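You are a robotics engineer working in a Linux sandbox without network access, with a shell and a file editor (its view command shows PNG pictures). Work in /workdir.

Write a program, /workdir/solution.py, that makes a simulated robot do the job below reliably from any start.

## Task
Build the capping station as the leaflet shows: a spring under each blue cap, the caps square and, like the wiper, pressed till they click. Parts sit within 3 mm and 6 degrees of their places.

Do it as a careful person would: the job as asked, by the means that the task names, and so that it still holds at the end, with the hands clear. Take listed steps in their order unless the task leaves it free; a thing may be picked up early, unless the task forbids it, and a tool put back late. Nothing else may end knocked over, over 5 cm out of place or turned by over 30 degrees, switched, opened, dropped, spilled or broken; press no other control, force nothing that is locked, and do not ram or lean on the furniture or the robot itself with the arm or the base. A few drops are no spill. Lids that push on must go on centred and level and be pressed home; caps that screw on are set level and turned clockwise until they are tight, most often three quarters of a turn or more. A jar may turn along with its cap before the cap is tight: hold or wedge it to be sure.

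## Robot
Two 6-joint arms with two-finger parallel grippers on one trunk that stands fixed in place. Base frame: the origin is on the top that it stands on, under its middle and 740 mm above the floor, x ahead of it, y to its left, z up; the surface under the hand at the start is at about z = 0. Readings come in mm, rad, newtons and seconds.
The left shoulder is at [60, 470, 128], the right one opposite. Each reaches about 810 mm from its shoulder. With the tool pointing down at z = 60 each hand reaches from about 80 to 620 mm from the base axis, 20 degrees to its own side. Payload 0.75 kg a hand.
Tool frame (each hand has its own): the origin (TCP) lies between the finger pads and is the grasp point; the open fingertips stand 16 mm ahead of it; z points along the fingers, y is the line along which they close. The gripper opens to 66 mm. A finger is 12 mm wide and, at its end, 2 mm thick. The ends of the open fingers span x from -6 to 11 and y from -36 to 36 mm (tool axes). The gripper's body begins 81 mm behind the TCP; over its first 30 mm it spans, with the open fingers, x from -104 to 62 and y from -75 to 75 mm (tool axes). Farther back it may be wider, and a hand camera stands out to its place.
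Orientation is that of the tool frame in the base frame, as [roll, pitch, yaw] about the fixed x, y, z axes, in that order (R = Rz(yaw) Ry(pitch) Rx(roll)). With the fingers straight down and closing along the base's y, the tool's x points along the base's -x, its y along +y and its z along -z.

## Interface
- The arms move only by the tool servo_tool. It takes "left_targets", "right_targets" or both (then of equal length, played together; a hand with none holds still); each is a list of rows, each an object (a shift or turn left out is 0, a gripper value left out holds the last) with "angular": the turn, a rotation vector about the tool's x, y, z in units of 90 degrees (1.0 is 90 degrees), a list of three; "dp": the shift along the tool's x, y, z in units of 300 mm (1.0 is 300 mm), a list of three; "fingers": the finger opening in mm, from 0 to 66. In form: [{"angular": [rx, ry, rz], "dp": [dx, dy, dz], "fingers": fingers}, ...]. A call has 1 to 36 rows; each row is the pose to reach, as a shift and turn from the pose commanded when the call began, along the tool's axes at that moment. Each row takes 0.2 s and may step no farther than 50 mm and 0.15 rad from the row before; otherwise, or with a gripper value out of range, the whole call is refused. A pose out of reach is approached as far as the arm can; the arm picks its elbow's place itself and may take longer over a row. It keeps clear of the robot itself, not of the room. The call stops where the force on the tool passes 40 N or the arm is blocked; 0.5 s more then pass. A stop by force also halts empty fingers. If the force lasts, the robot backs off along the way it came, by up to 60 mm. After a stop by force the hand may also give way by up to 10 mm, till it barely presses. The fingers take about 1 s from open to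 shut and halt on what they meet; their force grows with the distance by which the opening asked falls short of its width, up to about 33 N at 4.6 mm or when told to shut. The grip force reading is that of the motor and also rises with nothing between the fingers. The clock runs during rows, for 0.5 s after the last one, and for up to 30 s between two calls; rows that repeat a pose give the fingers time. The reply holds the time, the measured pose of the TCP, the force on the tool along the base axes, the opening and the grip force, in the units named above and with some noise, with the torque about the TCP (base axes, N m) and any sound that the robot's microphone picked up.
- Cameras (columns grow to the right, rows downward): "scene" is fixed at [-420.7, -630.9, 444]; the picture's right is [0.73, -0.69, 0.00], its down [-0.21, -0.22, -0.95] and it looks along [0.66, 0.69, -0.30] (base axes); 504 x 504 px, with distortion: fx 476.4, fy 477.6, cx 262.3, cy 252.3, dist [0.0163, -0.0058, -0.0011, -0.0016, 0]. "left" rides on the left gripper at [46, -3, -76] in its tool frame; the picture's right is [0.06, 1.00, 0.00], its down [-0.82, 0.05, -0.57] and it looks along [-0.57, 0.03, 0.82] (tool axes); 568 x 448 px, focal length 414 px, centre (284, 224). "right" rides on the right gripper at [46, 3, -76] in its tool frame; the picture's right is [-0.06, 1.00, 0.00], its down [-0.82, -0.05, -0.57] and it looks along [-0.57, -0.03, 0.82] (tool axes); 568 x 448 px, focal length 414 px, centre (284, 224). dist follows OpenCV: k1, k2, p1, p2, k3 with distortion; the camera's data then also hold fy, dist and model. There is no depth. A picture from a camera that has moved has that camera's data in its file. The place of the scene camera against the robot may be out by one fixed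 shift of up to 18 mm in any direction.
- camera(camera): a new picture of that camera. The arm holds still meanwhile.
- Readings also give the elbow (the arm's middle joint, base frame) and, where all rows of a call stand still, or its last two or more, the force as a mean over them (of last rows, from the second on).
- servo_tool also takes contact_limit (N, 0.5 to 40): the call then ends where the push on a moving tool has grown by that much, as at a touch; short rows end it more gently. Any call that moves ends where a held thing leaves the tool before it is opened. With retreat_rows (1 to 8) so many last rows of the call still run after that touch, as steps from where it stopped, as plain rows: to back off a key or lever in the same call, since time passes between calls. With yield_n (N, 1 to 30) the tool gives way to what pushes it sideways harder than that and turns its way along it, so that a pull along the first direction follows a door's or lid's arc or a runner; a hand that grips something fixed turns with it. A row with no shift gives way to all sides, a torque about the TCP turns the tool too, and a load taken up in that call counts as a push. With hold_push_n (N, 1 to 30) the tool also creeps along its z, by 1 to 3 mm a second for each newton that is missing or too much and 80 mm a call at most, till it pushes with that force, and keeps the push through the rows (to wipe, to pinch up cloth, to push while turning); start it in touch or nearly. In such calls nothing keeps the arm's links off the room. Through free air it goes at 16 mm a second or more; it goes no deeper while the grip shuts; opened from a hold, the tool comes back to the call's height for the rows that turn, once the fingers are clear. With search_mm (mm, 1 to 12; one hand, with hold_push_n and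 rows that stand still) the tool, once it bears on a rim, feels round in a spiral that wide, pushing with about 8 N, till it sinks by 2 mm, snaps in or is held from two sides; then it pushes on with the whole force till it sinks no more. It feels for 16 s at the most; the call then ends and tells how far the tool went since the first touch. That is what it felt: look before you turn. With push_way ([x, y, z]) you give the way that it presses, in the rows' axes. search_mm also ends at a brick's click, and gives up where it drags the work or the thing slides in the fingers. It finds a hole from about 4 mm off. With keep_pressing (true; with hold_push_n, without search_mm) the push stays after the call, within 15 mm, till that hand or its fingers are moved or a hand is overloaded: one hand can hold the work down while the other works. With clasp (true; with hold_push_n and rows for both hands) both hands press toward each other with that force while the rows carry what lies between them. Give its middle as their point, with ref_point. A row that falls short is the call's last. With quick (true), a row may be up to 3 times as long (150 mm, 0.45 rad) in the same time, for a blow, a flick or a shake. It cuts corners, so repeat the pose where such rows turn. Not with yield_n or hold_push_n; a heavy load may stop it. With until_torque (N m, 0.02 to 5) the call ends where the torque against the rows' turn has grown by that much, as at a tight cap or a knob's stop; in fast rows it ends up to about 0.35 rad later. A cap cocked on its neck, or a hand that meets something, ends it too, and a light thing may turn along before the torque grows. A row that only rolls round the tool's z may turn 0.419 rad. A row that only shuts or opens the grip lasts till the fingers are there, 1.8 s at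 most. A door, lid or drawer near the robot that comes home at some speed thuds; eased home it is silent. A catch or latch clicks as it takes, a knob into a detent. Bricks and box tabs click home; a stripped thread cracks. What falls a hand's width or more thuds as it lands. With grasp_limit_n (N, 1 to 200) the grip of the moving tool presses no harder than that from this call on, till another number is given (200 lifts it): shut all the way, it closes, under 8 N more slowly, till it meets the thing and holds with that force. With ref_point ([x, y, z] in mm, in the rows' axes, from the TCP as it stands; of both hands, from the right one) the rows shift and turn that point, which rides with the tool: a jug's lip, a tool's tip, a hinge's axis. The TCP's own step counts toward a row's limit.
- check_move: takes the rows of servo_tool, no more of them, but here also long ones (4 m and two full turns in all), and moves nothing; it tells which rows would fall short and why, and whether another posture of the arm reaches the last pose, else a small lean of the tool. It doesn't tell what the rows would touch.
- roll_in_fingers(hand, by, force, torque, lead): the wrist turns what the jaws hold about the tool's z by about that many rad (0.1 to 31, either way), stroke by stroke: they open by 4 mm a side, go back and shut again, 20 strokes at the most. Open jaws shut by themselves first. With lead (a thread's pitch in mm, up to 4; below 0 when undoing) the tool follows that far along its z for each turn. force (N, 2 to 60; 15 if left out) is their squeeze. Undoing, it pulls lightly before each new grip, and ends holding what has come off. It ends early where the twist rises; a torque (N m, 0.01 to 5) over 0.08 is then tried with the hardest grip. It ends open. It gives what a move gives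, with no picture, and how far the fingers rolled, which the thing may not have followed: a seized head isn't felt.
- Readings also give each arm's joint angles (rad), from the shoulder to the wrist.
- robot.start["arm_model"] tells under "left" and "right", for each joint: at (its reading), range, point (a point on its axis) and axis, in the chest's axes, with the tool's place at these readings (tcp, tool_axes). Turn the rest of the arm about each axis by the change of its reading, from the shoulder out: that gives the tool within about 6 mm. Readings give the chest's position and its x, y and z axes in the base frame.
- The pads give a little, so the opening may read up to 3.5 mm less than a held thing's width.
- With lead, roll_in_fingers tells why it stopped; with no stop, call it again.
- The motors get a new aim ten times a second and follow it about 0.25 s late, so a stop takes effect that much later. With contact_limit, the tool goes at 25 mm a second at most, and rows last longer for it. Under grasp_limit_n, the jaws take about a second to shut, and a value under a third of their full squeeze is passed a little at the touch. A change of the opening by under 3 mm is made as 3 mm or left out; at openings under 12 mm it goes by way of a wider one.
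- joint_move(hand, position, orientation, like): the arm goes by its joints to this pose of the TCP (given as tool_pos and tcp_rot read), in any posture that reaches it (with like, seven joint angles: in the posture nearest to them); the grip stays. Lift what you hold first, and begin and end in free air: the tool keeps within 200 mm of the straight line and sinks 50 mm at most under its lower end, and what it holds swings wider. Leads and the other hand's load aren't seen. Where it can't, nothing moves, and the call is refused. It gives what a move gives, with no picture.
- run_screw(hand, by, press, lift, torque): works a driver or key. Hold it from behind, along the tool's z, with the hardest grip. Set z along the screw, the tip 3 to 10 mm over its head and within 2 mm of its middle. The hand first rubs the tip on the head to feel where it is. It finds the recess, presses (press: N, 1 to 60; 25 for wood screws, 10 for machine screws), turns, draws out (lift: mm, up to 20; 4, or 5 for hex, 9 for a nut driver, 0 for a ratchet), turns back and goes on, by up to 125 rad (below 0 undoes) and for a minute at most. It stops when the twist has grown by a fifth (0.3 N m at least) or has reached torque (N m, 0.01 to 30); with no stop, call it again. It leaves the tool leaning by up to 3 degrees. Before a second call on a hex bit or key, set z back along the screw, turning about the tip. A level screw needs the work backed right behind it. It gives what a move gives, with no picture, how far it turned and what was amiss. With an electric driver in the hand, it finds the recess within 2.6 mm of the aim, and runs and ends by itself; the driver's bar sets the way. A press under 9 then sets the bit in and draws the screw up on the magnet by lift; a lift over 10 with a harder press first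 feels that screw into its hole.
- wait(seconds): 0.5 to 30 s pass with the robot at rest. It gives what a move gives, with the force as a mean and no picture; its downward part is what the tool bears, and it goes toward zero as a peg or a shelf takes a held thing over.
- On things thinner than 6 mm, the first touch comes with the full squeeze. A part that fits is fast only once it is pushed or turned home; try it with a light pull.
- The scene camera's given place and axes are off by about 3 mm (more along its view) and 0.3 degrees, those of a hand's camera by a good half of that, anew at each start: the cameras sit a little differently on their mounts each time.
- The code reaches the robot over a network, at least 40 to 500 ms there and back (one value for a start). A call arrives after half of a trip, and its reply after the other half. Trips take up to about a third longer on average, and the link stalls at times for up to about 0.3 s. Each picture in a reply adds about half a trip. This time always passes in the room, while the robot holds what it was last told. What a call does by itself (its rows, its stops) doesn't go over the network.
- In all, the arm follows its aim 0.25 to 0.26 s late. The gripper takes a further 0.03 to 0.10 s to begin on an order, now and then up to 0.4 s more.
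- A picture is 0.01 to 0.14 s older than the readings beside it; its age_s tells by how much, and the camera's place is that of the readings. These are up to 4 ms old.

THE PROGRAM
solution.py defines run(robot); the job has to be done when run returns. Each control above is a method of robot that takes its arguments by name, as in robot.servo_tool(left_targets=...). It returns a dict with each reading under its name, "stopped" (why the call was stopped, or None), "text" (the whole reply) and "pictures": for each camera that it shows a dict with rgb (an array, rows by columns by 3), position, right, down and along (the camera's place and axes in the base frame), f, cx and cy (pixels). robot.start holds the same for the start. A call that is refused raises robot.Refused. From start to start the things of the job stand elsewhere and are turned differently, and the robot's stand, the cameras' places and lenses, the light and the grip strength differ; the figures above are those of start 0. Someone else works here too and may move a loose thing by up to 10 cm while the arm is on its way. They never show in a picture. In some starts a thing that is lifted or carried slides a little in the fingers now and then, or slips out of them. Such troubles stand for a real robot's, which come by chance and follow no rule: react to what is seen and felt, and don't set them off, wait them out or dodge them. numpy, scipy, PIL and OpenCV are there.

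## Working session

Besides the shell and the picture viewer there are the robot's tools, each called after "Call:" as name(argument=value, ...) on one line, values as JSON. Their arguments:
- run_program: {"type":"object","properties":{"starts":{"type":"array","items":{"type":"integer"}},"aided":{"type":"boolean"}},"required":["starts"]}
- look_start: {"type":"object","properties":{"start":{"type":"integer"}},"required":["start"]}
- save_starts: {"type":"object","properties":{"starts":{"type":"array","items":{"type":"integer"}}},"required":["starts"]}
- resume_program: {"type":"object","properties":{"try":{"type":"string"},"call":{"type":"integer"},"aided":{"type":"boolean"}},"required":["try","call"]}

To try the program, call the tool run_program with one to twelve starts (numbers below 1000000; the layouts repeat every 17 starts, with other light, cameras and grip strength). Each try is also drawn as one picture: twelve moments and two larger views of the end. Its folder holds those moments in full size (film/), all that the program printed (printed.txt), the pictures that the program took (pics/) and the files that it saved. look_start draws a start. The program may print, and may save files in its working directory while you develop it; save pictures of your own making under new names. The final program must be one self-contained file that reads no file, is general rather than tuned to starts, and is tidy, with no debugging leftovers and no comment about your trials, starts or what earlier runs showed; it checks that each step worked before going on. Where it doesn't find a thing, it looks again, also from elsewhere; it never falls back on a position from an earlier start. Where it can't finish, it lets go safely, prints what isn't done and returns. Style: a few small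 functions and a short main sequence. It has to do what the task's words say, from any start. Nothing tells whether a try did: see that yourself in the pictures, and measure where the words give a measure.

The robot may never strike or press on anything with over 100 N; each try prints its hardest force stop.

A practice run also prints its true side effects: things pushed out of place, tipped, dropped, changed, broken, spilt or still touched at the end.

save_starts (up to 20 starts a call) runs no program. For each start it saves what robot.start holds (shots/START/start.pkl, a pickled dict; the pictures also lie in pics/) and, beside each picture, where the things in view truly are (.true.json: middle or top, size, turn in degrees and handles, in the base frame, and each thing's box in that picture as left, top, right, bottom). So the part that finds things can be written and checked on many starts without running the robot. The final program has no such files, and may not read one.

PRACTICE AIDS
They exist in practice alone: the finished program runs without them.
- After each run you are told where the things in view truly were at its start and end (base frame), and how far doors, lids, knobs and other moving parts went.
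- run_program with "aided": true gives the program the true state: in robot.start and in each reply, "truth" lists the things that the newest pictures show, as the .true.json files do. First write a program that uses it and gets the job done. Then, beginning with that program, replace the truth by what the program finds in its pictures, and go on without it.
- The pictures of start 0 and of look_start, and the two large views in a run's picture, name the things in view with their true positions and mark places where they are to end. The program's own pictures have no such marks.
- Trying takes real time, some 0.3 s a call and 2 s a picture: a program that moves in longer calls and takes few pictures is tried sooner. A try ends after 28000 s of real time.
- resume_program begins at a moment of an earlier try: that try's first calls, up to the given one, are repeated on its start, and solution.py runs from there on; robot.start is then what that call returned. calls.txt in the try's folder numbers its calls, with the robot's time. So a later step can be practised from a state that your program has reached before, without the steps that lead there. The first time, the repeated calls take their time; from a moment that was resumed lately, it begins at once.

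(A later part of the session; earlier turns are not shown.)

```bash
cd /workdir && wc -l src/*.py dev/*.py
```

```text
    64 src/a_geom.py
   107 src/b_shapes.py
    79 src/c_parts.py
   182 src/d_vision.py
    46 src/e_arm0.py
    96 src/e_arm1.py
    62 src/f_calib.py
    66 src/g_room.py
    97 src/i_station0.py
   181 src/j_handling.py
   124 src/k_build.py
    24 dev/aid.py
    11 dev/armx.py
    38 dev/ba_finger.py
    19 dev/ba_part.py
    52 dev/ba_plate.py
    24 dev/base0.py
    12 dev/cal0.py
    28 dev/cal1.py
    64 dev/dv.py
    42 dev/exp1.py
    24 dev/exp10.py
    16 dev/exp11.py
    21 dev/exp12.py
    36 dev/exp2.py
    30 dev/exp3.py
    28 dev/exp4.py
     5 dev/exp5.py
    31 dev/exp6.py
    54 dev/exp7.py
    24 dev/exp8.py
    17 dev/exp9.py
    37 dev/kin.py
    22 dev/lag.py
    16 dev/log.py
    26 dev/rd.py
   105 dev/vis0.py
  1910 total
```

```bash
cd /workdir && cat src/a_geom.py src/b_shapes.py src/c_parts.py
```

```text
"""Builds the capping station with two arms, guided by their hand cameras. Units: mm, rad, N."""
import collections
import functools
import itertools

import cv2
import numpy as np
from scipy.optimize import least_squares
from scipy.spatial.transform import Rotation


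class Trouble(Exception):
    """A step did not work out."""


# ---------------------------------------------------------------- poses (4 x 4 matrices)

def pose(shift=(0, 0, 0), turn=(0, 0, 0)):
    """The pose with this origin and this rotation vector."""
    m = np.eye(4)
    m[:3, :3] = cv2.Rodrigues(np.array(turn, float))[0]
    m[:3, 3] = shift
    return m


def shift(x=0.0, y=0.0, z=0.0):
    return pose((x, y, z))


def about_y(angle):
    return pose(turn=(0, angle, 0))


def about_z(angle):
    return pose(turn=(0, 0, angle))


def inv(m):
    out = np.eye(4)
    out[:3, :3] = m[:3, :3].T
    out[:3, 3] = -m[:3, 3] @ m[:3, :3]
    return out


def apply(m, points):
    return np.asarray(points) @ m[:3, :3].T + m[:3, 3]


def twist(m):
    """Shift and rotation vector of a pose, as six numbers."""
    return np.r_[m[:3, 3], Rotation.from_matrix(m[:3, :3]).as_rotvec()]


def untwist(v):
    return pose(v[:3], v[3:])


def yaw_of(m):
    return np.arctan2(m[1, 0], m[0, 0])


norm = np.linalg.norm
deg = np.radians
DOWN = about_y(np.pi)


# ---------------------------------------------------------------- shapes

def prism(outline, low, high, edges="", solid=True, radius=None):
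    """An upright prism. Edges that show in pictures: t top, b bottom, s sides."""
    return dict(outline=np.array(outline, float), low=low, high=high, edges=edges, solid=solid, radius=radius)


def box(size, low, high, at=(0, 0), edges="tbs", solid=True):
    return prism(np.array([(1, 1), (-1, 1), (-1, -1), (1, -1)]) * size / 2 + at, low, high, edges, solid)


def rod(radius, low, high, at=(0, 0), edges="tbs", solid=True):
    angles = np.arange(16) * np.pi / 8
    return prism(1.013 * radius * np.c_[np.cos(angles), np.sin(angles)] + at, low, high, edges, solid, radius)


def teeth(count, root, tip, high):
    angles = (np.arange(count)[:, None] + (-0.36, -0.13, 0.13, 0.36)).ravel() * 2 * np.pi / count
    radii = np.tile((root, tip, tip, root), count)
    return prism(np.c_[radii * np.cos(angles), radii * np.sin(angles)], 0, high, "t", False)


def frame(size, wall, low, high, at=(0, 0), outer="tbs", inner="tb"):
    """Four walls round an opening."""
    (sx, sy), (x, y) = size, at
    prisms = [box(size, low, high, at, outer, False),
              box((sx - 2 * wall, sy - 2 * wall), low, high, at, inner, False)]
    for side in (1, -1):
        prisms.append(box((wall, sy), low, high, (x + side * (sx - wall) / 2, y), ""))
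        prisms.append(box((sx, wall), low, high, (x, y + side * (sy - wall) / 2), ""))
    return prisms


def along(a, b, step):
    count = max(1, int(norm(np.subtract(b, a)) / step + 0.4))
    return a + np.outer((np.arange(count) + 0.5) / count, np.subtract(b, a))


class Shape:
    """A thing made of upright prisms: edges to find in pictures, and solids that hide and obstruct."""

    def __init__(self, prisms, step=2.0):
        self.prisms, self.step = prisms, step
        self.lines, self.solids, corners = [], [], []
        for p in prisms:
            bottom, top = (np.c_[p["outline"], np.full(len(p["outline"]), p[k])] for k in ("low", "high"))
            corners += [bottom, top]
            for key, ring in (("b", bottom), ("t", top)):
                if key in p["edges"]:
                    self.lines += zip(ring, np.roll(ring, -1, 0))
            if "s" in p["edges"] and not p["radius"]:
                self.lines += zip(bottom, top)
            if p["solid"]:
                out = np.cross(np.roll(top, -1, 0) - top, (0, 0, 1))
                out /= norm(out, axis=1, keepdims=True)
                self.solids.append(np.vstack([np.c_[out, -(out * top).sum(1)],
                                              (0, 0, 1, -p["high"]), (0, 0, -1, p["low"])]))
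        self.corners = np.vstack(corners)
        self.points, self.ways = self.sample(self.lines)

    def sample(self, lines):
        rows = [np.r_[p, (b - a) / norm(b - a)] for a, b in lines for p in along(a, b, self.step)]
        return np.hsplit(np.reshape(rows, (-1, 6)), 2)

    def edges(self, eye):
        """Points on the edges, and on the outlines of round prisms as seen from the eye."""
        lines = []
        for p in self.prisms:
            middle = p["outline"].mean(0)
            dx, dy = eye[:2] - middle
            if p["radius"] and "s" in p["edges"] and np.hypot(dx, dy) > 1.5 * p["radius"]:
                for side in (1, -1):
                    angle = np.arctan2(dy, dx) + side * np.arccos(p["radius"] / np.hypot(dx, dy))
                    foot = middle + p["radius"] * np.array([np.cos(angle), np.sin(angle)])
                    lines.append((np.r_[foot, p["low"]], np.r_[foot, p["high"]]))
        points, ways = self.sample(lines)
        return np.vstack([self.points, points]), np.vstack([self.ways, ways])

    def hides(self, points, eye, margin):
        """Whether the solids, grown by the margin, stand between each point and the eye."""
        hidden = np.zeros(len(points), bool)
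        for planes in self.solids:
            rate = (eye - points) @ planes[:, :3].T
            cross = (margin - points @ planes[:, :3].T - planes[:, 3]) / np.where(abs(rate) < 1e-9, 1e-9, rate)
            hidden |= np.where(rate < 0, cross, 0).max(1, initial=0) < np.where(rate > -1e-9, cross, 1).min(1, initial=1)
        return hidden

    def distance(self, points):
        return np.min([(points @ s[:, :3].T + s[:, 3]).max(1) for s in self.solids], axis=0)


class Thing:
    """A shape at a place in the room."""

    def __init__(self, shape, place):
        self.shape, self.pose = shape, place

    def distance(self, points):
        """How far the points are from it; a lower bound for those that are far away."""
        local = apply(inv(self.pose), points)
        gaps = np.maximum(self.shape.corners.min(0) - local, local - self.shape.corners.max(0)).max(1)
        near = gaps < 40
        if near.any():
            gaps[near] = self.shape.distance(local[near])
        return gaps


# ---------------------------------------------------------------- the station and its parts
# The plate's frame: x away from the label, y toward the tray, z up from the table.

PLATE = Shape([
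    box((127.5, 255.4), 0, 5.3, edges="t"), box((98.5, 223.4), 5.3, 10),
    box((10.2, 80.3), 5.3, 5.6, (-56.8, 55), "t", False),                                   # label
    *frame((63, 47), 3.1, 10, 28.5, (8, 82)), *frame((47, 19), 3.2, 10, 18.8, (8, 38)),    # tray, slot
    *[rod(7, 10, 18.3, (12, y)) for y in (9, -97)], *[rod(3, 18.3, 36.2, (12, y)) for y in (9, -97)],
    rod(3, 10, 28.1, (-28, -44)), rod(11, 10, 16, (-30, -74.5), ""),                        # gear pin, idler
    rod(12.3, 17.6, 33.4, (-35, -90.6)), box((7.2, 7.2), 10, 32, (-35, -106.8), "s"),       # motor
    *[rod(3.4, 5.3, 7.4, (x, y), "t") for x in (55.2, -55.2) for y in (120, -120)],         # screws
    *[box((7.5, 1.5), 10, 13.1, (45.8, y), "t") for y in range(-92, 49, 20)]], 3.0)        # ribs

STRIP = Shape([box((36, 180), 0, 10), *[rod(3, 10, 15.5, (0, y), "ts") for y in (67.5, 22.5, -22.5, -67.5)]], 4.0)
PEGS = (36, 12, -12, -36)


class Kind:
    """A sort of part. Its own frame lies under its middle, and along the plate's once it is seated."""

    def __init__(self, name, prisms, step, widths, height, depth, round_=False, clicks=False, squeeze=200):
        self.name, self.shape = name, Shape(prisms, step)
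        self.round, self.clicks, self.squeeze = round_, clicks, squeeze
        self.widths = widths    # the width between the fingers, for each of its axes that they may close along
        self.height = height    # where the fingers hold it
        self.depth = depth      # how far it slides down onto its seat
        self.turns = [about_z(a) for a in np.arange(0, 2 * np.pi, np.pi / (12 if round_ else 1))]


GEAR = Kind("gear", [teeth(20, 16.1, 18.1, 7), rod(17.5, 0, 7, edges=""), rod(7.5, 7, 22),
                     rod(3.15, 0, 22, edges="t", solid=False)], 2.0, dict(y=15), 15.5, 19, round_=True)
PAD = Kind("pad", [box((55.9, 39.9), 0, 32.4)], 2.0, dict(y=40), 26.5, 18.5, squeeze=6)
FUNNEL = Kind("funnel", [box((63.2, 47.3), 0, 18.2), *frame((44, 28), 3.17, 18.2, 29.1, inner="t")],
              2.0, dict(y=47), 10, 15.5)
WIPER = Kind("wiper", [box((39.7, 11.8), -0.3, 20.6), *[box((33.8, 2.6), 20.6, 31, (0, y), "b") for y in (3, -3)],
                       *[box((33.8, 0.1), 31, 32.2, (0, y), "t", False) for y in (3, -3)]],
             1.5, dict(x=40, y=12), 17, 9, clicks=True)
SLED = Kind("sled", [box((40, 124), 0.4, 11.6), *[rod(3.35, 0, 11.6, (0, y), "t", False) for y in (53, -53)],
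                     *[rod(3.45, 11.6, 32.9, (0, y), "bs") for y in PEGS],
                     *[rod(2.2, 32.9, 33.9, (0, y), "t") for y in PEGS]], 2.0, dict(x=40), 8, 19)
SPRING = Kind("spring", [rod(5.55, 1.2, 14.8), rod(4.45, 1.2, 14.8, edges="t", solid=False)],
              1.2, dict(y=12, z=15), 8.5, 22, round_=True)
CAP = Kind("cap", [box((27.6, 17.6), 0, 12), *frame((24.5, 14.5), 2.17, 12, 16.7, inner="b")],
           1.5, dict(x=28, y=18), 8, 7, clicks=True)

# The leaflet's steps: each part, and its seat on the plate.
STEPS = [(GEAR, shift(-28, -44, 10)), (PAD, shift(8, 82, 10)), (FUNNEL, shift(8, 82, 28.5)), (WIPER, shift(8, 38, 10)),
         (SLED, shift(12, -44, 18.3)), *[(SPRING, shift(12, y - 44, 30.3)) for y in PEGS],
         *[(CAP, shift(12, y - 44, 45.3)) for y in PEGS]]


class Part(Thing):
    def __init__(self, kind, place):
        super().__init__(kind.shape, place)
        self.kind, self.grip = kind, None  # the grip is its pose in the frame of the tool that holds it

    def outline(self, grip):
        """Points on it in the tool frame."""
        return apply(grip, np.vstack([self.shape.points[::5], self.shape.corners[::3]]))


def rested(shape, place, floor=0.0):
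    """The nearest pose in which the shape rests flat on a level floor."""
    axis = abs(place[2, :3]).argmax()
    up, middle = place[:3, axis] * np.sign(place[2, axis]), shape.corners.mean(0)
    pivot = np.cross(up, (0, 0, 1))
    level = pose(turn=pivot * np.arcsin(norm(pivot)) / (norm(pivot) + 1e-9)) @ place
    level = pose(apply(place, middle) - apply(level, middle)) @ level
    return shift(z=floor - apply(level, shape.corners)[:, 2].min()) @ level


def joined(station, part):
    """The station with this upright part built in."""
    place = inv(station.pose) @ part.pose
    prisms = [dict(p, outline=p["outline"] @ place[:2, :2].T + place[:2, 3],
                   low=p["low"] + place[2, 3], high=p["high"] + place[2, 3]) for p in part.shape.prisms]
    return Thing(Shape(station.shape.prisms + prisms, 2.5), station.pose)
```

```bash
cd /workdir && cat src/d_vision.py src/e_arm0.py src/e_arm1.py
```

```text
# ---------------------------------------------------------------- fitting shapes to pictures

FOCUS, CENTRE, PICTURE = 414.1, np.array([283.5, 223.5]), np.array([568, 448])
BORDER = 60
TABLE_COLOUR = np.array([0.175, -0.25])  # log(red / green) and log(blue / green) under white light
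# A finger's outline in the tool frame, less half the opening: outer edge, tip, inner edge.
FINGER = np.array([(23.8, 29.5, -55.5), (8.41, 0.55, 17.28), (-1.67, 0.24, 16.52), (-34.3, 8.5, -82.7)])


def project(points):
    return points[..., :2] / np.maximum(points[..., 2:], 1.0) * FOCUS + CENTRE


def finger_outlines(opening):
    return [(FINGER + (0, opening / 2, 0)) * (1, side, 1) for side in (1, -1)]


class View:
    """A picture from a hand's camera, with the joint readings at which it was taken."""

    def __init__(self, arm, rgb):
        self.arm, self.rgb, self.joints, self.opening = arm, rgb, arm.joints, arm.opening
        self.image = cv2.GaussianBlur(np.sqrt(rgb.astype(np.float32) + 8), (0, 0), 0.7)
        fingers = np.zeros(rgb.shape[:2], np.uint8)
        for outline in finger_outlines(self.opening):
            cv2.fillPoly(fingers, [project(apply(inv(arm.mount), outline)).round().astype(np.int32)], 1)
        self.free = cv2.dilate(fingers, np.ones((9, 9))) == 0

    @property
    def tool(self):
        return self.arm.tool(self.joints)

    @property
    def camera(self):
        return self.tool @ self.arm.mount

    def strengths(self):
        """The strength of edges at each pixel, for eight directions of their normal, with a wide border."""
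        gx, gy = (cv2.Sobel(self.image, -1, *axis, scale=1 / 8) for axis in ((1, 0), (0, 1)))
        slopes = np.array([norm(gx * np.cos(a) + gy * np.sin(a), axis=2) for a in np.arange(8) * np.pi / 8], np.float32)
        strengths = slopes / (slopes + 0.6) * slopes / (slopes.max(0) + 1e-6)
        maps = [np.where(self.free, cv2.dilate(s, np.ones((2, 2))), 0.25) for s in strengths]
        return np.pad(maps, ((0, 0), (BORDER, BORDER), (BORDER, BORDER)), constant_values=0.25).astype(np.float16)

    def logs(self):
        return np.log(cv2.GaussianBlur(self.rgb.astype(np.float32), (0, 0), 1.0) + 6).transpose(2, 0, 1)

    def table_tint(self):
        r, g, b = self.logs
        tan = self.free & (r - b > 0.28) & (r - b < 0.8) & (r > g) & (g > 3.5)
        return np.c_[(r - g)[tan], (b - g)[tan]][::50]

    def colours(self):
        """Redness and blueness (0 for grey), lightness (0 for the table's), and where the table shows."""
        r, g, b = self.logs
        red, blue = r - g - self.arm.tint[0], b - g - self.arm.tint[1]
        table = self.free & (np.hypot(red - TABLE_COLOUR[0], blue - TABLE_COLOUR[1]) < 0.13)
        return red, blue, g - (np.percentile(g[table], 70) if table.sum() > 500 else 4.8), table

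    def pixels(self, points):
        return project(apply(inv(self.camera), points))

    def shows(self, pixels):
        inside = ((pixels > 4) & (pixels < PICTURE - 5)).all(1)
        column, row = np.where(inside[:, None], pixels, 0).round().astype(int).T
        return inside & self.free[row, column]

    def ground(self, pixels, height=0.0):
        """Where the rays of these pixels meet a level plane."""
        camera, pixels = self.camera, np.reshape(pixels, (-1, 2))
        rays = np.c_[(pixels - CENTRE) / FOCUS, np.ones(len(pixels))] @ camera[:3, :3].T
        return camera[:3, 3] + rays * (height - camera[2, 3]) / np.minimum(rays[:, 2:], -0.05)


def visible_edges(view, shape, place, others):
    """The shape's edge points that show in the view, their pixels and the edges' normals there."""
    camera = view.camera
    seen = inv(camera) @ place
    eye = inv(seen)[:3, 3]
    points, ways = shape.edges(eye)
    local = apply(seen, points)
    pixels = project(local)
    run = project(apply(seen, points + 0.1 * ways)) - pixels
    length = norm(run, axis=1)
    keep = (local[:, 2] > 20) & view.shows(pixels) & (length * local[:, 2] > 0.025 * FOCUS)
    keep[keep] = ~shape.hides(points[keep], eye, -0.25)
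    for other in others:
        into = inv(other.pose)
        keep[keep] = ~other.shape.hides(apply(into @ place, points[keep]), (into @ camera)[:3, 3], 0.7)
    return points[keep], pixels[keep], run[keep, ::-1] * (1, -1) / length[keep, None]


def edge_peaks(image, pixels, normals, reach):
    """Offsets and strengths (0 to 1) of the picture's edges along each normal."""
    offsets = np.arange(-reach - 1, reach + 1.01, 0.5)
    profile = 0
    for aside in (-1.5, 0, 1.5):
        grid = (pixels + aside * normals[:, ::-1] * (1, -1))[:, None] + offsets[:, None] * normals[:, None]
        profile = profile + cv2.remap(image, grid.astype(np.float32), None, cv2.INTER_LINEAR,
                                      borderMode=cv2.BORDER_REPLICATE).reshape(len(pixels), len(offsets), -1)
    slope = norm(profile[:, 4:] - profile[:, :-4], axis=2) / 6
    before, here, after = slope[:, :-2], slope[:, 1:-1], slope[:, 2:]
    peak = (here >= before) & (here > after) & (here > 0.15)
    finer = 0.25 * (before - after) / np.minimum(before - 2 * here + after, -1e-6)
    return offsets[3:-3] + finer.clip(-0.5, 0.5), np.where(peak, here / (here + 0.6), 0)


def edge_terms(seen, points, pixels, normals, offsets, strengths, blur):
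    """For each edge point: its slope against the pose, its miss in pixels, and its weight."""
    local = apply(seen, points)
    misses = offsets - ((project(local) - pixels) * normals).sum(1, keepdims=True)
    weights = strengths * np.exp(-0.5 * (misses / blur) ** 2)
    best = np.arange(len(points)), weights.argmax(1)
    pull = np.c_[normals, -(normals * local[:, :2]).sum(1) / local[:, 2]] * FOCUS / local[:, 2:] @ seen[:3, :3]
    return np.c_[pull, np.cross(points, pull)], misses[best], weights[best]


def fit(shape, guess, views, spread, reaches=(12, 6, 3), others=()):
    """Moves a shape onto its edges in the views. Gives its pose and the share of edges that match.

    The spread tells how far the guess may be off: six numbers, as a twist in the shape's frame.
    """
    place, prior = guess, np.diag(1 / np.square(spread))
    for reach in reaches:
        found = []
        for view in views:
            points, pixels, normals = visible_edges(view, shape, place, others)
            if len(points) >= 8:
                found.append((inv(view.camera), points, pixels, normals,
                              *edge_peaks(view.image, pixels, normals, reach)))
        if not found:
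            return place, 0.0
        for blur in np.geomspace(reach / 2, max(reach / 6, 0.7), 5):
            terms = [edge_terms(into @ place, *rest, blur) for into, *rest in found]
            slopes, misses, weights = (np.concatenate(t) for t in zip(*terms))
            weighted = slopes.T * weights / (1 + blur ** 2)
            step = np.linalg.solve(weighted @ slopes + prior, weighted @ misses - prior @ twist(inv(guess) @ place))
            place = place @ untwist(step)
    return place, np.mean((abs(misses) < 1) & (weights > 0))


def search(shape, guesses, view, reach, others=(), count=3):
    """Slides each guess over the table by up to so many pixels. Gives those that meet the most edges."""
    results = []
    for guess in guesses:
        points, pixels, normals = visible_edges(view, shape, guess, others)
        if len(points) < 15:
            continue
        total = np.zeros((2 * reach + 1, 2 * reach + 1), np.float32)
        bins = np.round(np.arctan2(normals[:, 1], normals[:, 0]) * 8 / np.pi).astype(int) % 8
        for k, (column, row) in zip(bins, np.ceil(pixels).astype(int) + BORDER - reach):
            total += view.strengths[k, row:row + len(total), column:column + len(total)]
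        row, column = np.unravel_index(total.argmax(), total.shape)
        middle = apply(guess, points.mean(0))
        moved = view.ground(view.pixels(middle) + (column - reach, row - reach), middle[2])[0]
        results.append(((total.max() - 0.25 * len(points)) / len(points) ** 0.75, pose(moved - middle) @ guess))
    return [place for _, place in sorted(results, key=lambda r: -r[0])[:count]]


def locate(shape, guesses, views, reach, spread, others=()):
    """The best fit that a search in the last view leads to, and its share of matching edges."""
    fits = [fit(shape, guess, views, spread, (5, 3), others) for guess in search(shape, guesses, views[-1], reach, others)]
    return max(fits, key=lambda f: f[1], default=(guesses[0], 0.0))


def blobs(mask, smallest, joined=5):
    """The outlines of the mask's patches, largest first."""
    mask = cv2.morphologyEx(mask.astype(np.uint8), cv2.MORPH_OPEN, np.ones((2, 2)))
    mask = cv2.morphologyEx(mask, cv2.MORPH_CLOSE, cv2.getStructuringElement(cv2.MORPH_ELLIPSE, (joined, joined)))
    outlines = cv2.findContours(mask, cv2.RETR_EXTERNAL, cv2.CHAIN_APPROX_NONE)[0]
    return [o[:, 0] for o in sorted(outlines, key=cv2.contourArea, reverse=True) if cv2.contourArea(o) >= smallest]


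def footprint(points):
    """Pose (x along the short side), width and length of the least rectangle round the points."""
    middle, (a, b), angle = cv2.minAreaRect(points[:, :2].astype(np.float32))
    return pose((*middle, 0), (0, 0, deg(angle + 90 * (a > b)))), min(a, b), max(a, b)


# ---------------------------------------------------------------- the arms

UPPER_ARM, ELBOW_SET, FOREARM, HAND = 300.0, 59.5, 300.0, 199.8
JOINT_LOW = np.array([-3.0, -1.7, 0.42, -2.0, 0.2, -2.97])
JOINT_HIGH = np.array([3.0, 1.15, 3.0, 2.0, 2.14, 2.97])


def reading(reply, hand):
    return pose(reply[hand + "_tool_pos"], Rotation.from_euler("xyz", reply[hand + "_tcp_rot"]).as_rotvec())


class Kinematics:
    """An arm's geometry, with the errors of its base, its joint readings and its camera's mount."""

    def __init__(self, start, hand):
        self.hand, self.side = hand, 1 if hand == "left" else -1
        self.shoulder = np.array([60.0, 470.0 * self.side, 128.0])
        self.base, self.offsets = np.eye(4), np.zeros(6)
        camera = start["pictures"][hand]
        axes = Rotation.from_matrix(np.transpose([camera[k] for k in ("right", "down", "along")]))
        self.given_mount = self.mount = inv(reading(start, hand)) @ pose(camera["position"], axes.as_rotvec())

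    def elbow(self, q):
        return pose(self.shoulder, (0, 0, q[0])) @ about_y(q[1]) @ pose((ELBOW_SET, 0, UPPER_ARM), (0, q[2], 0))

    def forward(self, q):
        return self.elbow(q) @ pose((0, 0, FOREARM), (0, 0, q[3])) @ about_y(q[4]) @ pose((0, 0, HAND), (0, 0, q[5]))

    def backward(self, tool):
        wrist = tool[:3, 3] - HAND * tool[:3, 2] - self.shoulder
        swing, out, far = np.arctan2(wrist[1], wrist[0]), np.hypot(*wrist[:2]), norm(wrist)
        link = np.hypot(UPPER_ARM, ELBOW_SET)
        upper = np.arctan2(out, wrist[2]) - np.arccos(min(1, (link ** 2 + far ** 2 - FOREARM ** 2) / (2 * link * far)))
        fore = np.arctan2(out - link * np.sin(upper), wrist[2] - link * np.cos(upper))
        lift = upper - np.arctan2(ELBOW_SET, UPPER_ARM)
        r = about_y(-fore) @ about_z(-swing) @ tool
        return np.array([swing, lift, fore - lift, np.arctan2(r[1, 2], r[0, 2]),
                         np.arccos(r[2, 2].clip(-1, 1)), np.arctan2(r[2, 1], -r[2, 0])])

    def tool(self, joints):
        return self.base @ self.forward(joints + self.offsets)

    def solve(self, tool):
        return self.backward(inv(self.base) @ tool) - self.offsets


SAG = np.array([0, -20, -11.5, 0, 1.5, 0]) / 1000  # by how much each joint's aim has to lead to bear the arm's weight
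SLACK = np.array([4.5, 12.5, 8, 3, 3, 5]) / 1000   # how far each joint trails its aim, by friction
STIFFNESS = 260e3                                  # of the shoulder and the elbow, N mm / rad


class Arm(Kinematics):
    """An arm in motion."""

    def __init__(self, robot, hand):
        super().__init__(robot.start, hand)
        self.robot, self.held, self.tint, self.sag = robot, None, np.zeros(2), SAG
        self.read(robot.start)
        self.aim = self.joints
        self.read(robot.joint_move(hand=hand, position=robot.start[hand + "_tool_pos"],
                                   orientation=robot.start[hand + "_tcp_rot"]))

    def read(self, reply):
        self.joints = self.backward(reading(reply, self.hand))
        self.opening = reply[self.hand + "_opening"]
        self.force = np.array(reply[self.hand + "_wrist_force"])
        self.text = reply["text"]

    @property
    def now(self):
        return self.tool(self.joints)

    def look(self):
        return View(self, self.robot.camera(camera=self.hand)["pictures"][self.hand]["rgb"])

    def send(self, aims, fingers=None, **options):
        """Gives the joints these aims, one a row."""
        for first in range(0, len(aims), 36):
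            part, base = aims[first:first + 36], inv(self.forward(self.aim))
            steps = [twist(base @ self.forward(aim)) for aim in part]
            rows = [dict(dp=list(s[:3] / 300), angular=list(s[3:] / (np.pi / 2))) for s in steps]
            if fingers is not None:
                rows[0]["fingers"] = float(fingers)
            reply = self.robot.servo_tool(**{self.hand + "_targets": rows}, **options)
            self.read(reply)
            self.aim = self.joints if reply["stopped"] else part[-1]
            if reply["stopped"]:
                raise Trouble(reply["stopped"])

    def aim_for(self, joints, way=0):
        """The aim that takes the joints to these positions if they get there turning this way (1 or -1)."""
        return joints + self.sag + way * SLACK

    def rows(self, start, end, pace):
        """Joint positions from start to end, at most about pace mm apart and gentle at both ends."""
        a, b = self.forward(start), self.forward(end)
        turn = abs(end - start)[[0, 3, 5]].sum() + abs((end - start)[[1, 2, 4]].sum())
        count = int(1.6 * max(norm(a[:3, 3] - b[:3, 3]) * (1 + 0.1 * abs(end[0] - start[0])) / pace, turn / 0.13)) + 2
        return [start + (end - start) * (1 - np.cos(np.pi * i / count)) / 2 for i in range(1, count + 1)]

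    def follow(self, path, fingers=None, pace=40):
        """Goes through free air along these joint positions."""
        way = np.clip((path[-1] - ([self.joints] + path)[-2]) / 0.002, -1, 1)
        stops = [self.aim, *map(self.aim_for, path[:-1]), self.aim_for(path[-1], way)]
        self.send([row for a, b in zip(stops, stops[1:]) for row in self.rows(a, b, pace)], fingers)

    def glide(self, tool, pace):
        """Goes along a straight line, slowing down. Joints that have to turn round take up their slack first."""
        start, move = self.now, twist(inv(self.now) @ tool)
        way = np.clip((self.solve(tool) - self.joints) / 0.002, -1, 1)
        shares = np.sin(np.linspace(0, np.pi / 2, int(max(norm(move[:3]) / pace, norm(move[3:]) / 0.02)) + 3))
        aims = [self.aim_for(self.solve(start @ untwist(move * share)), way) for share in shares]
        self.send(self.rows(self.aim, aims[0], 4 * pace) + aims[1:])

    def settle(self, tool, point, tolerance):
        """Brings a point of the tool to rest exactly, with the slack taken up for going on downward."""
        goal = self.solve(tool)
        way = np.where(self.solve(shift(z=-5) @ tool) - goal < -0.002, -1, 1)
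        for attempt in range(6):
            aim, back = self.aim_for(goal, way), self.aim_for(goal, -way) - way * (0.4 * SLACK + 0.003)
            self.send(self.rows(self.aim, back, 10) + [aim + (back - aim) * k ** 2 for k in np.linspace(1, 0, 22)])
            miss = apply(self.now, point) - apply(tool, point)
            print("   settle", miss, (self.joints - goal) * 1000, (self.sag - SAG) * 1000)
            if norm(miss * (1, 1, 0.35)) < tolerance * (1 + 0.15 * attempt):
                return
            self.sag = (self.sag + 0.75 * (goal - self.joints)).clip(SAG - 0.008, SAG + 0.008)

    def press(self, point, force):
        """Bears straight down on what a point of the tool rests on."""
        spot = self.joints + self.offsets
        levers = np.array([apply(self.forward(spot) - self.forward(spot + 1e-4 * axis), point)[2] / 1e-4
                           for axis in np.eye(6)])
        aim = self.aim_for(self.joints, np.clip(levers / 200, -1, 1)) + levers * force / STIFFNESS
        self.send(list(np.linspace(self.aim, aim, 5)[1:]))

    def relax(self):
        self.send(list(np.linspace(self.aim, self.aim_for(self.joints), 4)[1:]))

    def fingers(self, opening, squeeze=200):
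        self.send([self.aim], opening, grasp_limit_n=squeeze)
```

```bash
cd /workdir && cat src/f_calib.py src/g_room.py src/i_station0.py
```

```text
# ---------------------------------------------------------------- calibration on the plate

def fit_mount(arm, views):
    """Finds how the camera sits on its mount from where the fingers appear."""
    fingers = Shape([box((1, 1), 0, 1, edges="", solid=False)])
    fingers.points, fingers.ways = fingers.sample(
        [line for f in finger_outlines(arm.opening)
         for line in ((0.5 * (f[0] + f[1]), f[1]), (f[1], f[2]), (f[2], 0.5 * (f[2] + f[3])))])
    shifts = []
    for view in views:
        free, view.free = view.free, np.ones_like(view.free)
        found, _ = fit(fingers, view.tool, [view], (1.5, 1.2, 1.8, 0.003, 0.003, 0.003), (24, 12, 6, 3))
        shifts.append(twist(inv(found) @ view.tool))
        view.free = free
    arm.given_mount = arm.mount = untwist(np.median(shifts, axis=0)) @ arm.mount


def find_plate(view):
    """The plate's pose and the share of its edges that match, from a view that may be degrees off."""
    red, blue, light, _ = view.colours
    best = None, 0.0
    for outline in blobs(view.free & (blue - red > -0.12) & (light > -1.7) & (light < 0.5), 9000)[:2]:
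        place, width, length = footprint(view.ground(outline, 5))
        if not (100 < width < 190 and 170 < length < 340):
            continue
        for turn, dx, dy in itertools.product((0, np.pi), (-7, 7), {-9, 9, (length - 255) / 2, (255 - length) / 2}):
            found = fit(PLATE, place @ pose((dx, dy, 0), (0, 0, turn)), [view], (12, 12, 15, 0.07, 0.07, 0.07), (24, 12, 6, 3))
            best = max(best, found, key=lambda f: f[1])
            if best[1] > 0.72:
                return best
    return best


class Calibration:
    """Finds the plate's pose and the arms' errors that explain all sightings of the plate."""

    SPREAD = np.array([(0.02, 0.01, 0.008, 0.06, 0.03, 0.05),     # joint offsets
                       (0.5, 0.7, 0.7, 0.003, 0.003, 0.003),      # camera mount
                       (5.0, 3.0, 1.5, 0.003, 0.005, 0.002)])     # base
    NOISE = np.array([0.4, 0.4, 0.4, 0.003, 0.003, 0.003])

    def __init__(self, arms):
        self.arms, self.sightings, self.values, self.plate = arms, [], None, None

    def add(self, view, plate):
        if self.values is None:
            self.values = np.r_[plate[0, 3], plate[1, 3], 100 * yaw_of(plate), np.zeros(2 * self.SPREAD.size)]
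        self.sightings.append((view.arm, view.joints, inv(plate) @ view.camera))

    def misses(self, values):
        self.plate = pose((values[0], values[1], 0), (0, 0, values[2] / 100))
        for arm, (offsets, mount, base) in zip(self.arms, values[3:].reshape(2, 3, 6) * self.SPREAD):
            arm.offsets, arm.mount = offsets, arm.given_mount @ untwist(mount)
            arm.base = pose(arm.shoulder) @ untwist(base) @ pose(-arm.shoulder)
        return np.concatenate([values[3:]] + [twist(camera @ inv(arm.tool(joints) @ arm.mount) @ self.plate) / self.NOISE
                                              for arm, joints, camera in self.sightings])

    def solve(self):
        self.values = least_squares(self.misses, self.values, loss="soft_l1", f_scale=2, max_nfev=25, ftol=1e-4).x
        self.misses(self.values)


# ---------------------------------------------------------------- keeping clear of things

# Sections of a finger: z, least and greatest x, and inner and outer y beyond half the opening.
FINGER_SECTIONS = [(17.3, -2, 8.5, 0, 1.5), (11, -4, 10, 0.3, 3.5), (5, -6, 11, 0.5, 5.5), (-2, -8, 13, 1, 8),
                   (-10, -11, 15, 2, 12), (-20, -17, 17.5, 3, 17), (-35, -27, 27, 3, 26), (-53, -22, 22, 3, 28)]
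# Rail, camera, bracket and wrist, as boxes in the tool frame.
HAND_BOXES = [((-36, 26), (-76, 76), (-104, -71)), ((40, 63), (-12, 12), (-94, -70)),
              ((-117, -40), (-24, 24), (-136, -94)), ((-40, 30), (-35, 35), (-225, -104))]
READY = np.array([0, -0.17, 1.67, 0, 1.64, 0])  # a raised posture, good for swinging round


@functools.cache
def hand_points(opening):
    """Points on the hand in the tool frame; the fourth column is the distance that each has to keep."""
    points = [(x, side * (y + opening / 2), z, 0.07 * (17.3 - z))
              for z, x0, x1, *ys in FINGER_SECTIONS for x in np.linspace(x0, x1, 3) for y in ys for side in (1, -1)]
    for spans in HAND_BOXES:
        points += itertools.product(*[np.linspace(a, b, 2 + (b - a) // 40) for a, b in spans], [8])
    return np.array(points)


class Room:
    """What is known of the table and of the things on it."""

    def __init__(self, arms):
        self.plate, self.parts = None, []
        self.fixtures = [Thing(Shape([rod(50, 0, 50), rod(38, 50, 130)]), np.eye(4)),
                         Thing(Shape([rod(22, 0, 900)]), pose((0, 0, 90), (0, -0.2, 0)))]
        self.fixtures += [Thing(Shape([rod(110, 0, 22), rod(62, 22, 130)]), shift(*arm.shoulder[:2])) for arm in arms]

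    def things(self, but=None):
        return [t for t in [self.plate, *self.fixtures, *self.parts] if t and t is not but]

    def clearance(self, arm, joints, opening, load=None, but=None):
        """The least distance of the arm, and of a load given as points in the tool frame, from everything."""
        points = hand_points(round(opening))
        if load is not None:
            points = np.vstack([points, np.c_[load, np.zeros(len(load))]])
        elbow = arm.elbow(joints + arm.offsets)[:3, 3]
        spots, keep = np.vstack([apply(arm.tool(joints), points[:, :3]), elbow]), np.r_[points[:, 3], 50]
        gaps = np.min([spots[:, 2]] + [thing.distance(spots) for thing in self.things(but)], axis=0)
        return (gaps - keep).min()

    def route(self, arm, goal, opening):
        """A way through free air to the goal, as low as it can be."""
        load = arm.held.outline(arm.held.grip) if arm.held else None
        measure = functools.partial(self.clearance, arm, opening=max(opening, arm.opening), load=load, but=arm.held)
        need = min(15, measure(arm.joints) - 3, measure(goal) - 3)
        raised = np.array([0, 1, 1, 1, 1, 0])
        for up, down in sorted(itertools.product((0, 0.12, 0.3, 0.6, 1), repeat=2), key=sum):
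            path = [q + k * raised * (READY - q) for q, k in ((arm.joints, up), (goal, down)) if k] + [goal]
            legs = list(zip([arm.joints] + path, path))
            if all(measure(q) > need for a, b in legs for q in np.linspace(a, b, 3 + int(20 * abs(a - b).max()))):
                return path
        raise Trouble(f"no free way for the {arm.hand} arm")


def reachable(joints):
    return bool((joints > JOINT_LOW).all() and (joints < JOINT_HIGH).all())


def gaze(point, heading, tilt, distance):
    """The tool pose at which the point shows clear of the fingers, so far from the camera."""
    return pose(point, (0, 0, heading)) @ about_y(tilt) @ DOWN @ shift(0.33 * distance - 46, 0, 76 - 0.94 * distance)


# ---------------------------------------------------------------- the job

# Survey poses: swing toward the middle (degrees), distance from the shoulder, height, tilt (degrees).
SURVEY = [(0, 250, 265, 27), (15, 330, 225, 5), (30, 250, 265, 27), (45, 420, 225, 5),
          (72, 420, 225, 5), (90, 250, 265, 27), (60, 250, 265, 27)]
# Looks at the plate: how far along it toward the arm, heading from the arm's own, tilt (both in degrees), distance.
PLATE_LOOKS = [(40, 0, 0, 190), (-40, 0, -20, 170), (0, 80, 0, 170), (0, 155, 10, 200),
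               (50, 40, 25, 170), (0, -80, 0, 170), (0, -155, 10, 200), (-40, -30, -10, 230)]
NEAR_LOOKS = [(0, 0, 260), (90, 0, 240), (-90, 0, 240), (0, 30, 300), (160, 0, 240)]


class Cell:
    """The two arms, and what they know of the room."""

    def __init__(self, robot):
        self.arms = [Arm(robot, "left"), Arm(robot, "right")]
        self.room, self.calibration = Room(self.arms), Calibration(self.arms)

    def move(self, arm, goal, opening=None):
        """Takes the arm to these joint positions, once the other arm is out of the way."""
        for other in self.arms:
            if other is not arm and other.side * other.now[1, 3] < 400:
                other.follow(self.room.route(other, READY, other.opening))
        arm.follow(self.room.route(arm, goal, arm.opening if opening is None else opening), opening,
                   20 if arm.held else 40)

    def sweep(self, arm, extra_swing=0):
        """Pictures of the arm's half of the table from high above."""
        for swing, out, height, tilt in SURVEY:
            tool = (pose(arm.shoulder * (1, 1, 0), (0, 0, -arm.side * deg(swing + extra_swing)))
                    @ pose((out, 0, height), (0, deg(tilt), 0)) @ DOWN)
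            self.move(arm, arm.solve(tool), 66)
            yield arm.look()

    def sight_plate(self, views):
        """Adds the views that show enough of the plate to the calibration."""
        for view in views:
            guess, _ = locate(PLATE, [self.calibration.plate], [view], 30, (4, 4, 4, 0.02, 0.02, 0.02))
            found, match = fit(PLATE, guess, [view], (9, 9, 9, 0.05, 0.05, 0.05), (6, 3))
            if match > 0.6 and len(visible_edges(view, PLATE, found, ())[0]) > 250:
                self.calibration.add(view, found)
                self.calibration.solve()
        self.room.plate = Thing(PLATE, self.calibration.plate)

    def first_look(self, arm):
        """Sweeps the table till the plate is seen, and calibrates the arm roughly on it."""
        for extra_swing in (0, 14, -8):
            views = list(self.sweep(arm, extra_swing))
            arm.tint = np.median(np.vstack([view.table_tint() for view in views]), axis=0) - TABLE_COLOUR
            fit_mount(arm, views)
            sightings = [(view, *find_plate(view)) for view in views]
            for view, place, match in sightings:
                if match > 0.6:
                    self.calibration.add(view, place)
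            if any(match > 0.6 for _, _, match in sightings):
                self.calibration.solve()
                self.sight_plate([view for view, _, match in sightings if match <= 0.6])
                return views
        raise Trouble("the base plate was not found")

    def looks(self, arm, poses):
        """Pictures of spots, each from a heading beside the arm's own, a tilt (both in degrees) and a distance."""
        for spot, heading, tilt, distance in poses:
            dx, dy, _ = spot - arm.shoulder
            goal = arm.solve(gaze(spot, np.arctan2(dy, dx) + deg(heading), deg(tilt), distance))
            if reachable(goal) and self.room.clearance(arm, goal, 66) > 20:
                self.move(arm, goal, 66)
                yield arm.look()

    def plate_looks(self, arm):
        return self.looks(arm, [(apply(self.room.plate.pose, (0, y * arm.side, 10)), *rest) for y, *rest in PLATE_LOOKS])

    def calibrate(self, arm):
        views = []
        for view in self.plate_looks(arm):
            self.sight_plate([view])
            views.append(view)
        return views

    def views_round(self, spot):
        """Pictures of the surroundings of a spot, and then of everything."""
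        arms = sorted(self.arms, key=lambda arm: norm(spot - arm.shoulder))
        yield from self.looks(arms[0], [(spot * (1, 1, 0), *rest) for rest in NEAR_LOOKS])
        for extra_swing, arm in itertools.product((0, 12), arms):
            yield from self.sweep(arm, extra_swing)
            yield from self.plate_looks(arm)

    def look_for(self, kind, count, spot):
        """Searches, from this spot outward, till so many loose parts of the kind are known."""
        views = self.views_round(spot)
        while sum(part.kind is kind for part in self.room.parts) < count:
            view = next(views, None)
            if view is None:
                raise Trouble(f"a {kind.name} was not found")
            self.room.parts += self.detect(view, [kind])
```

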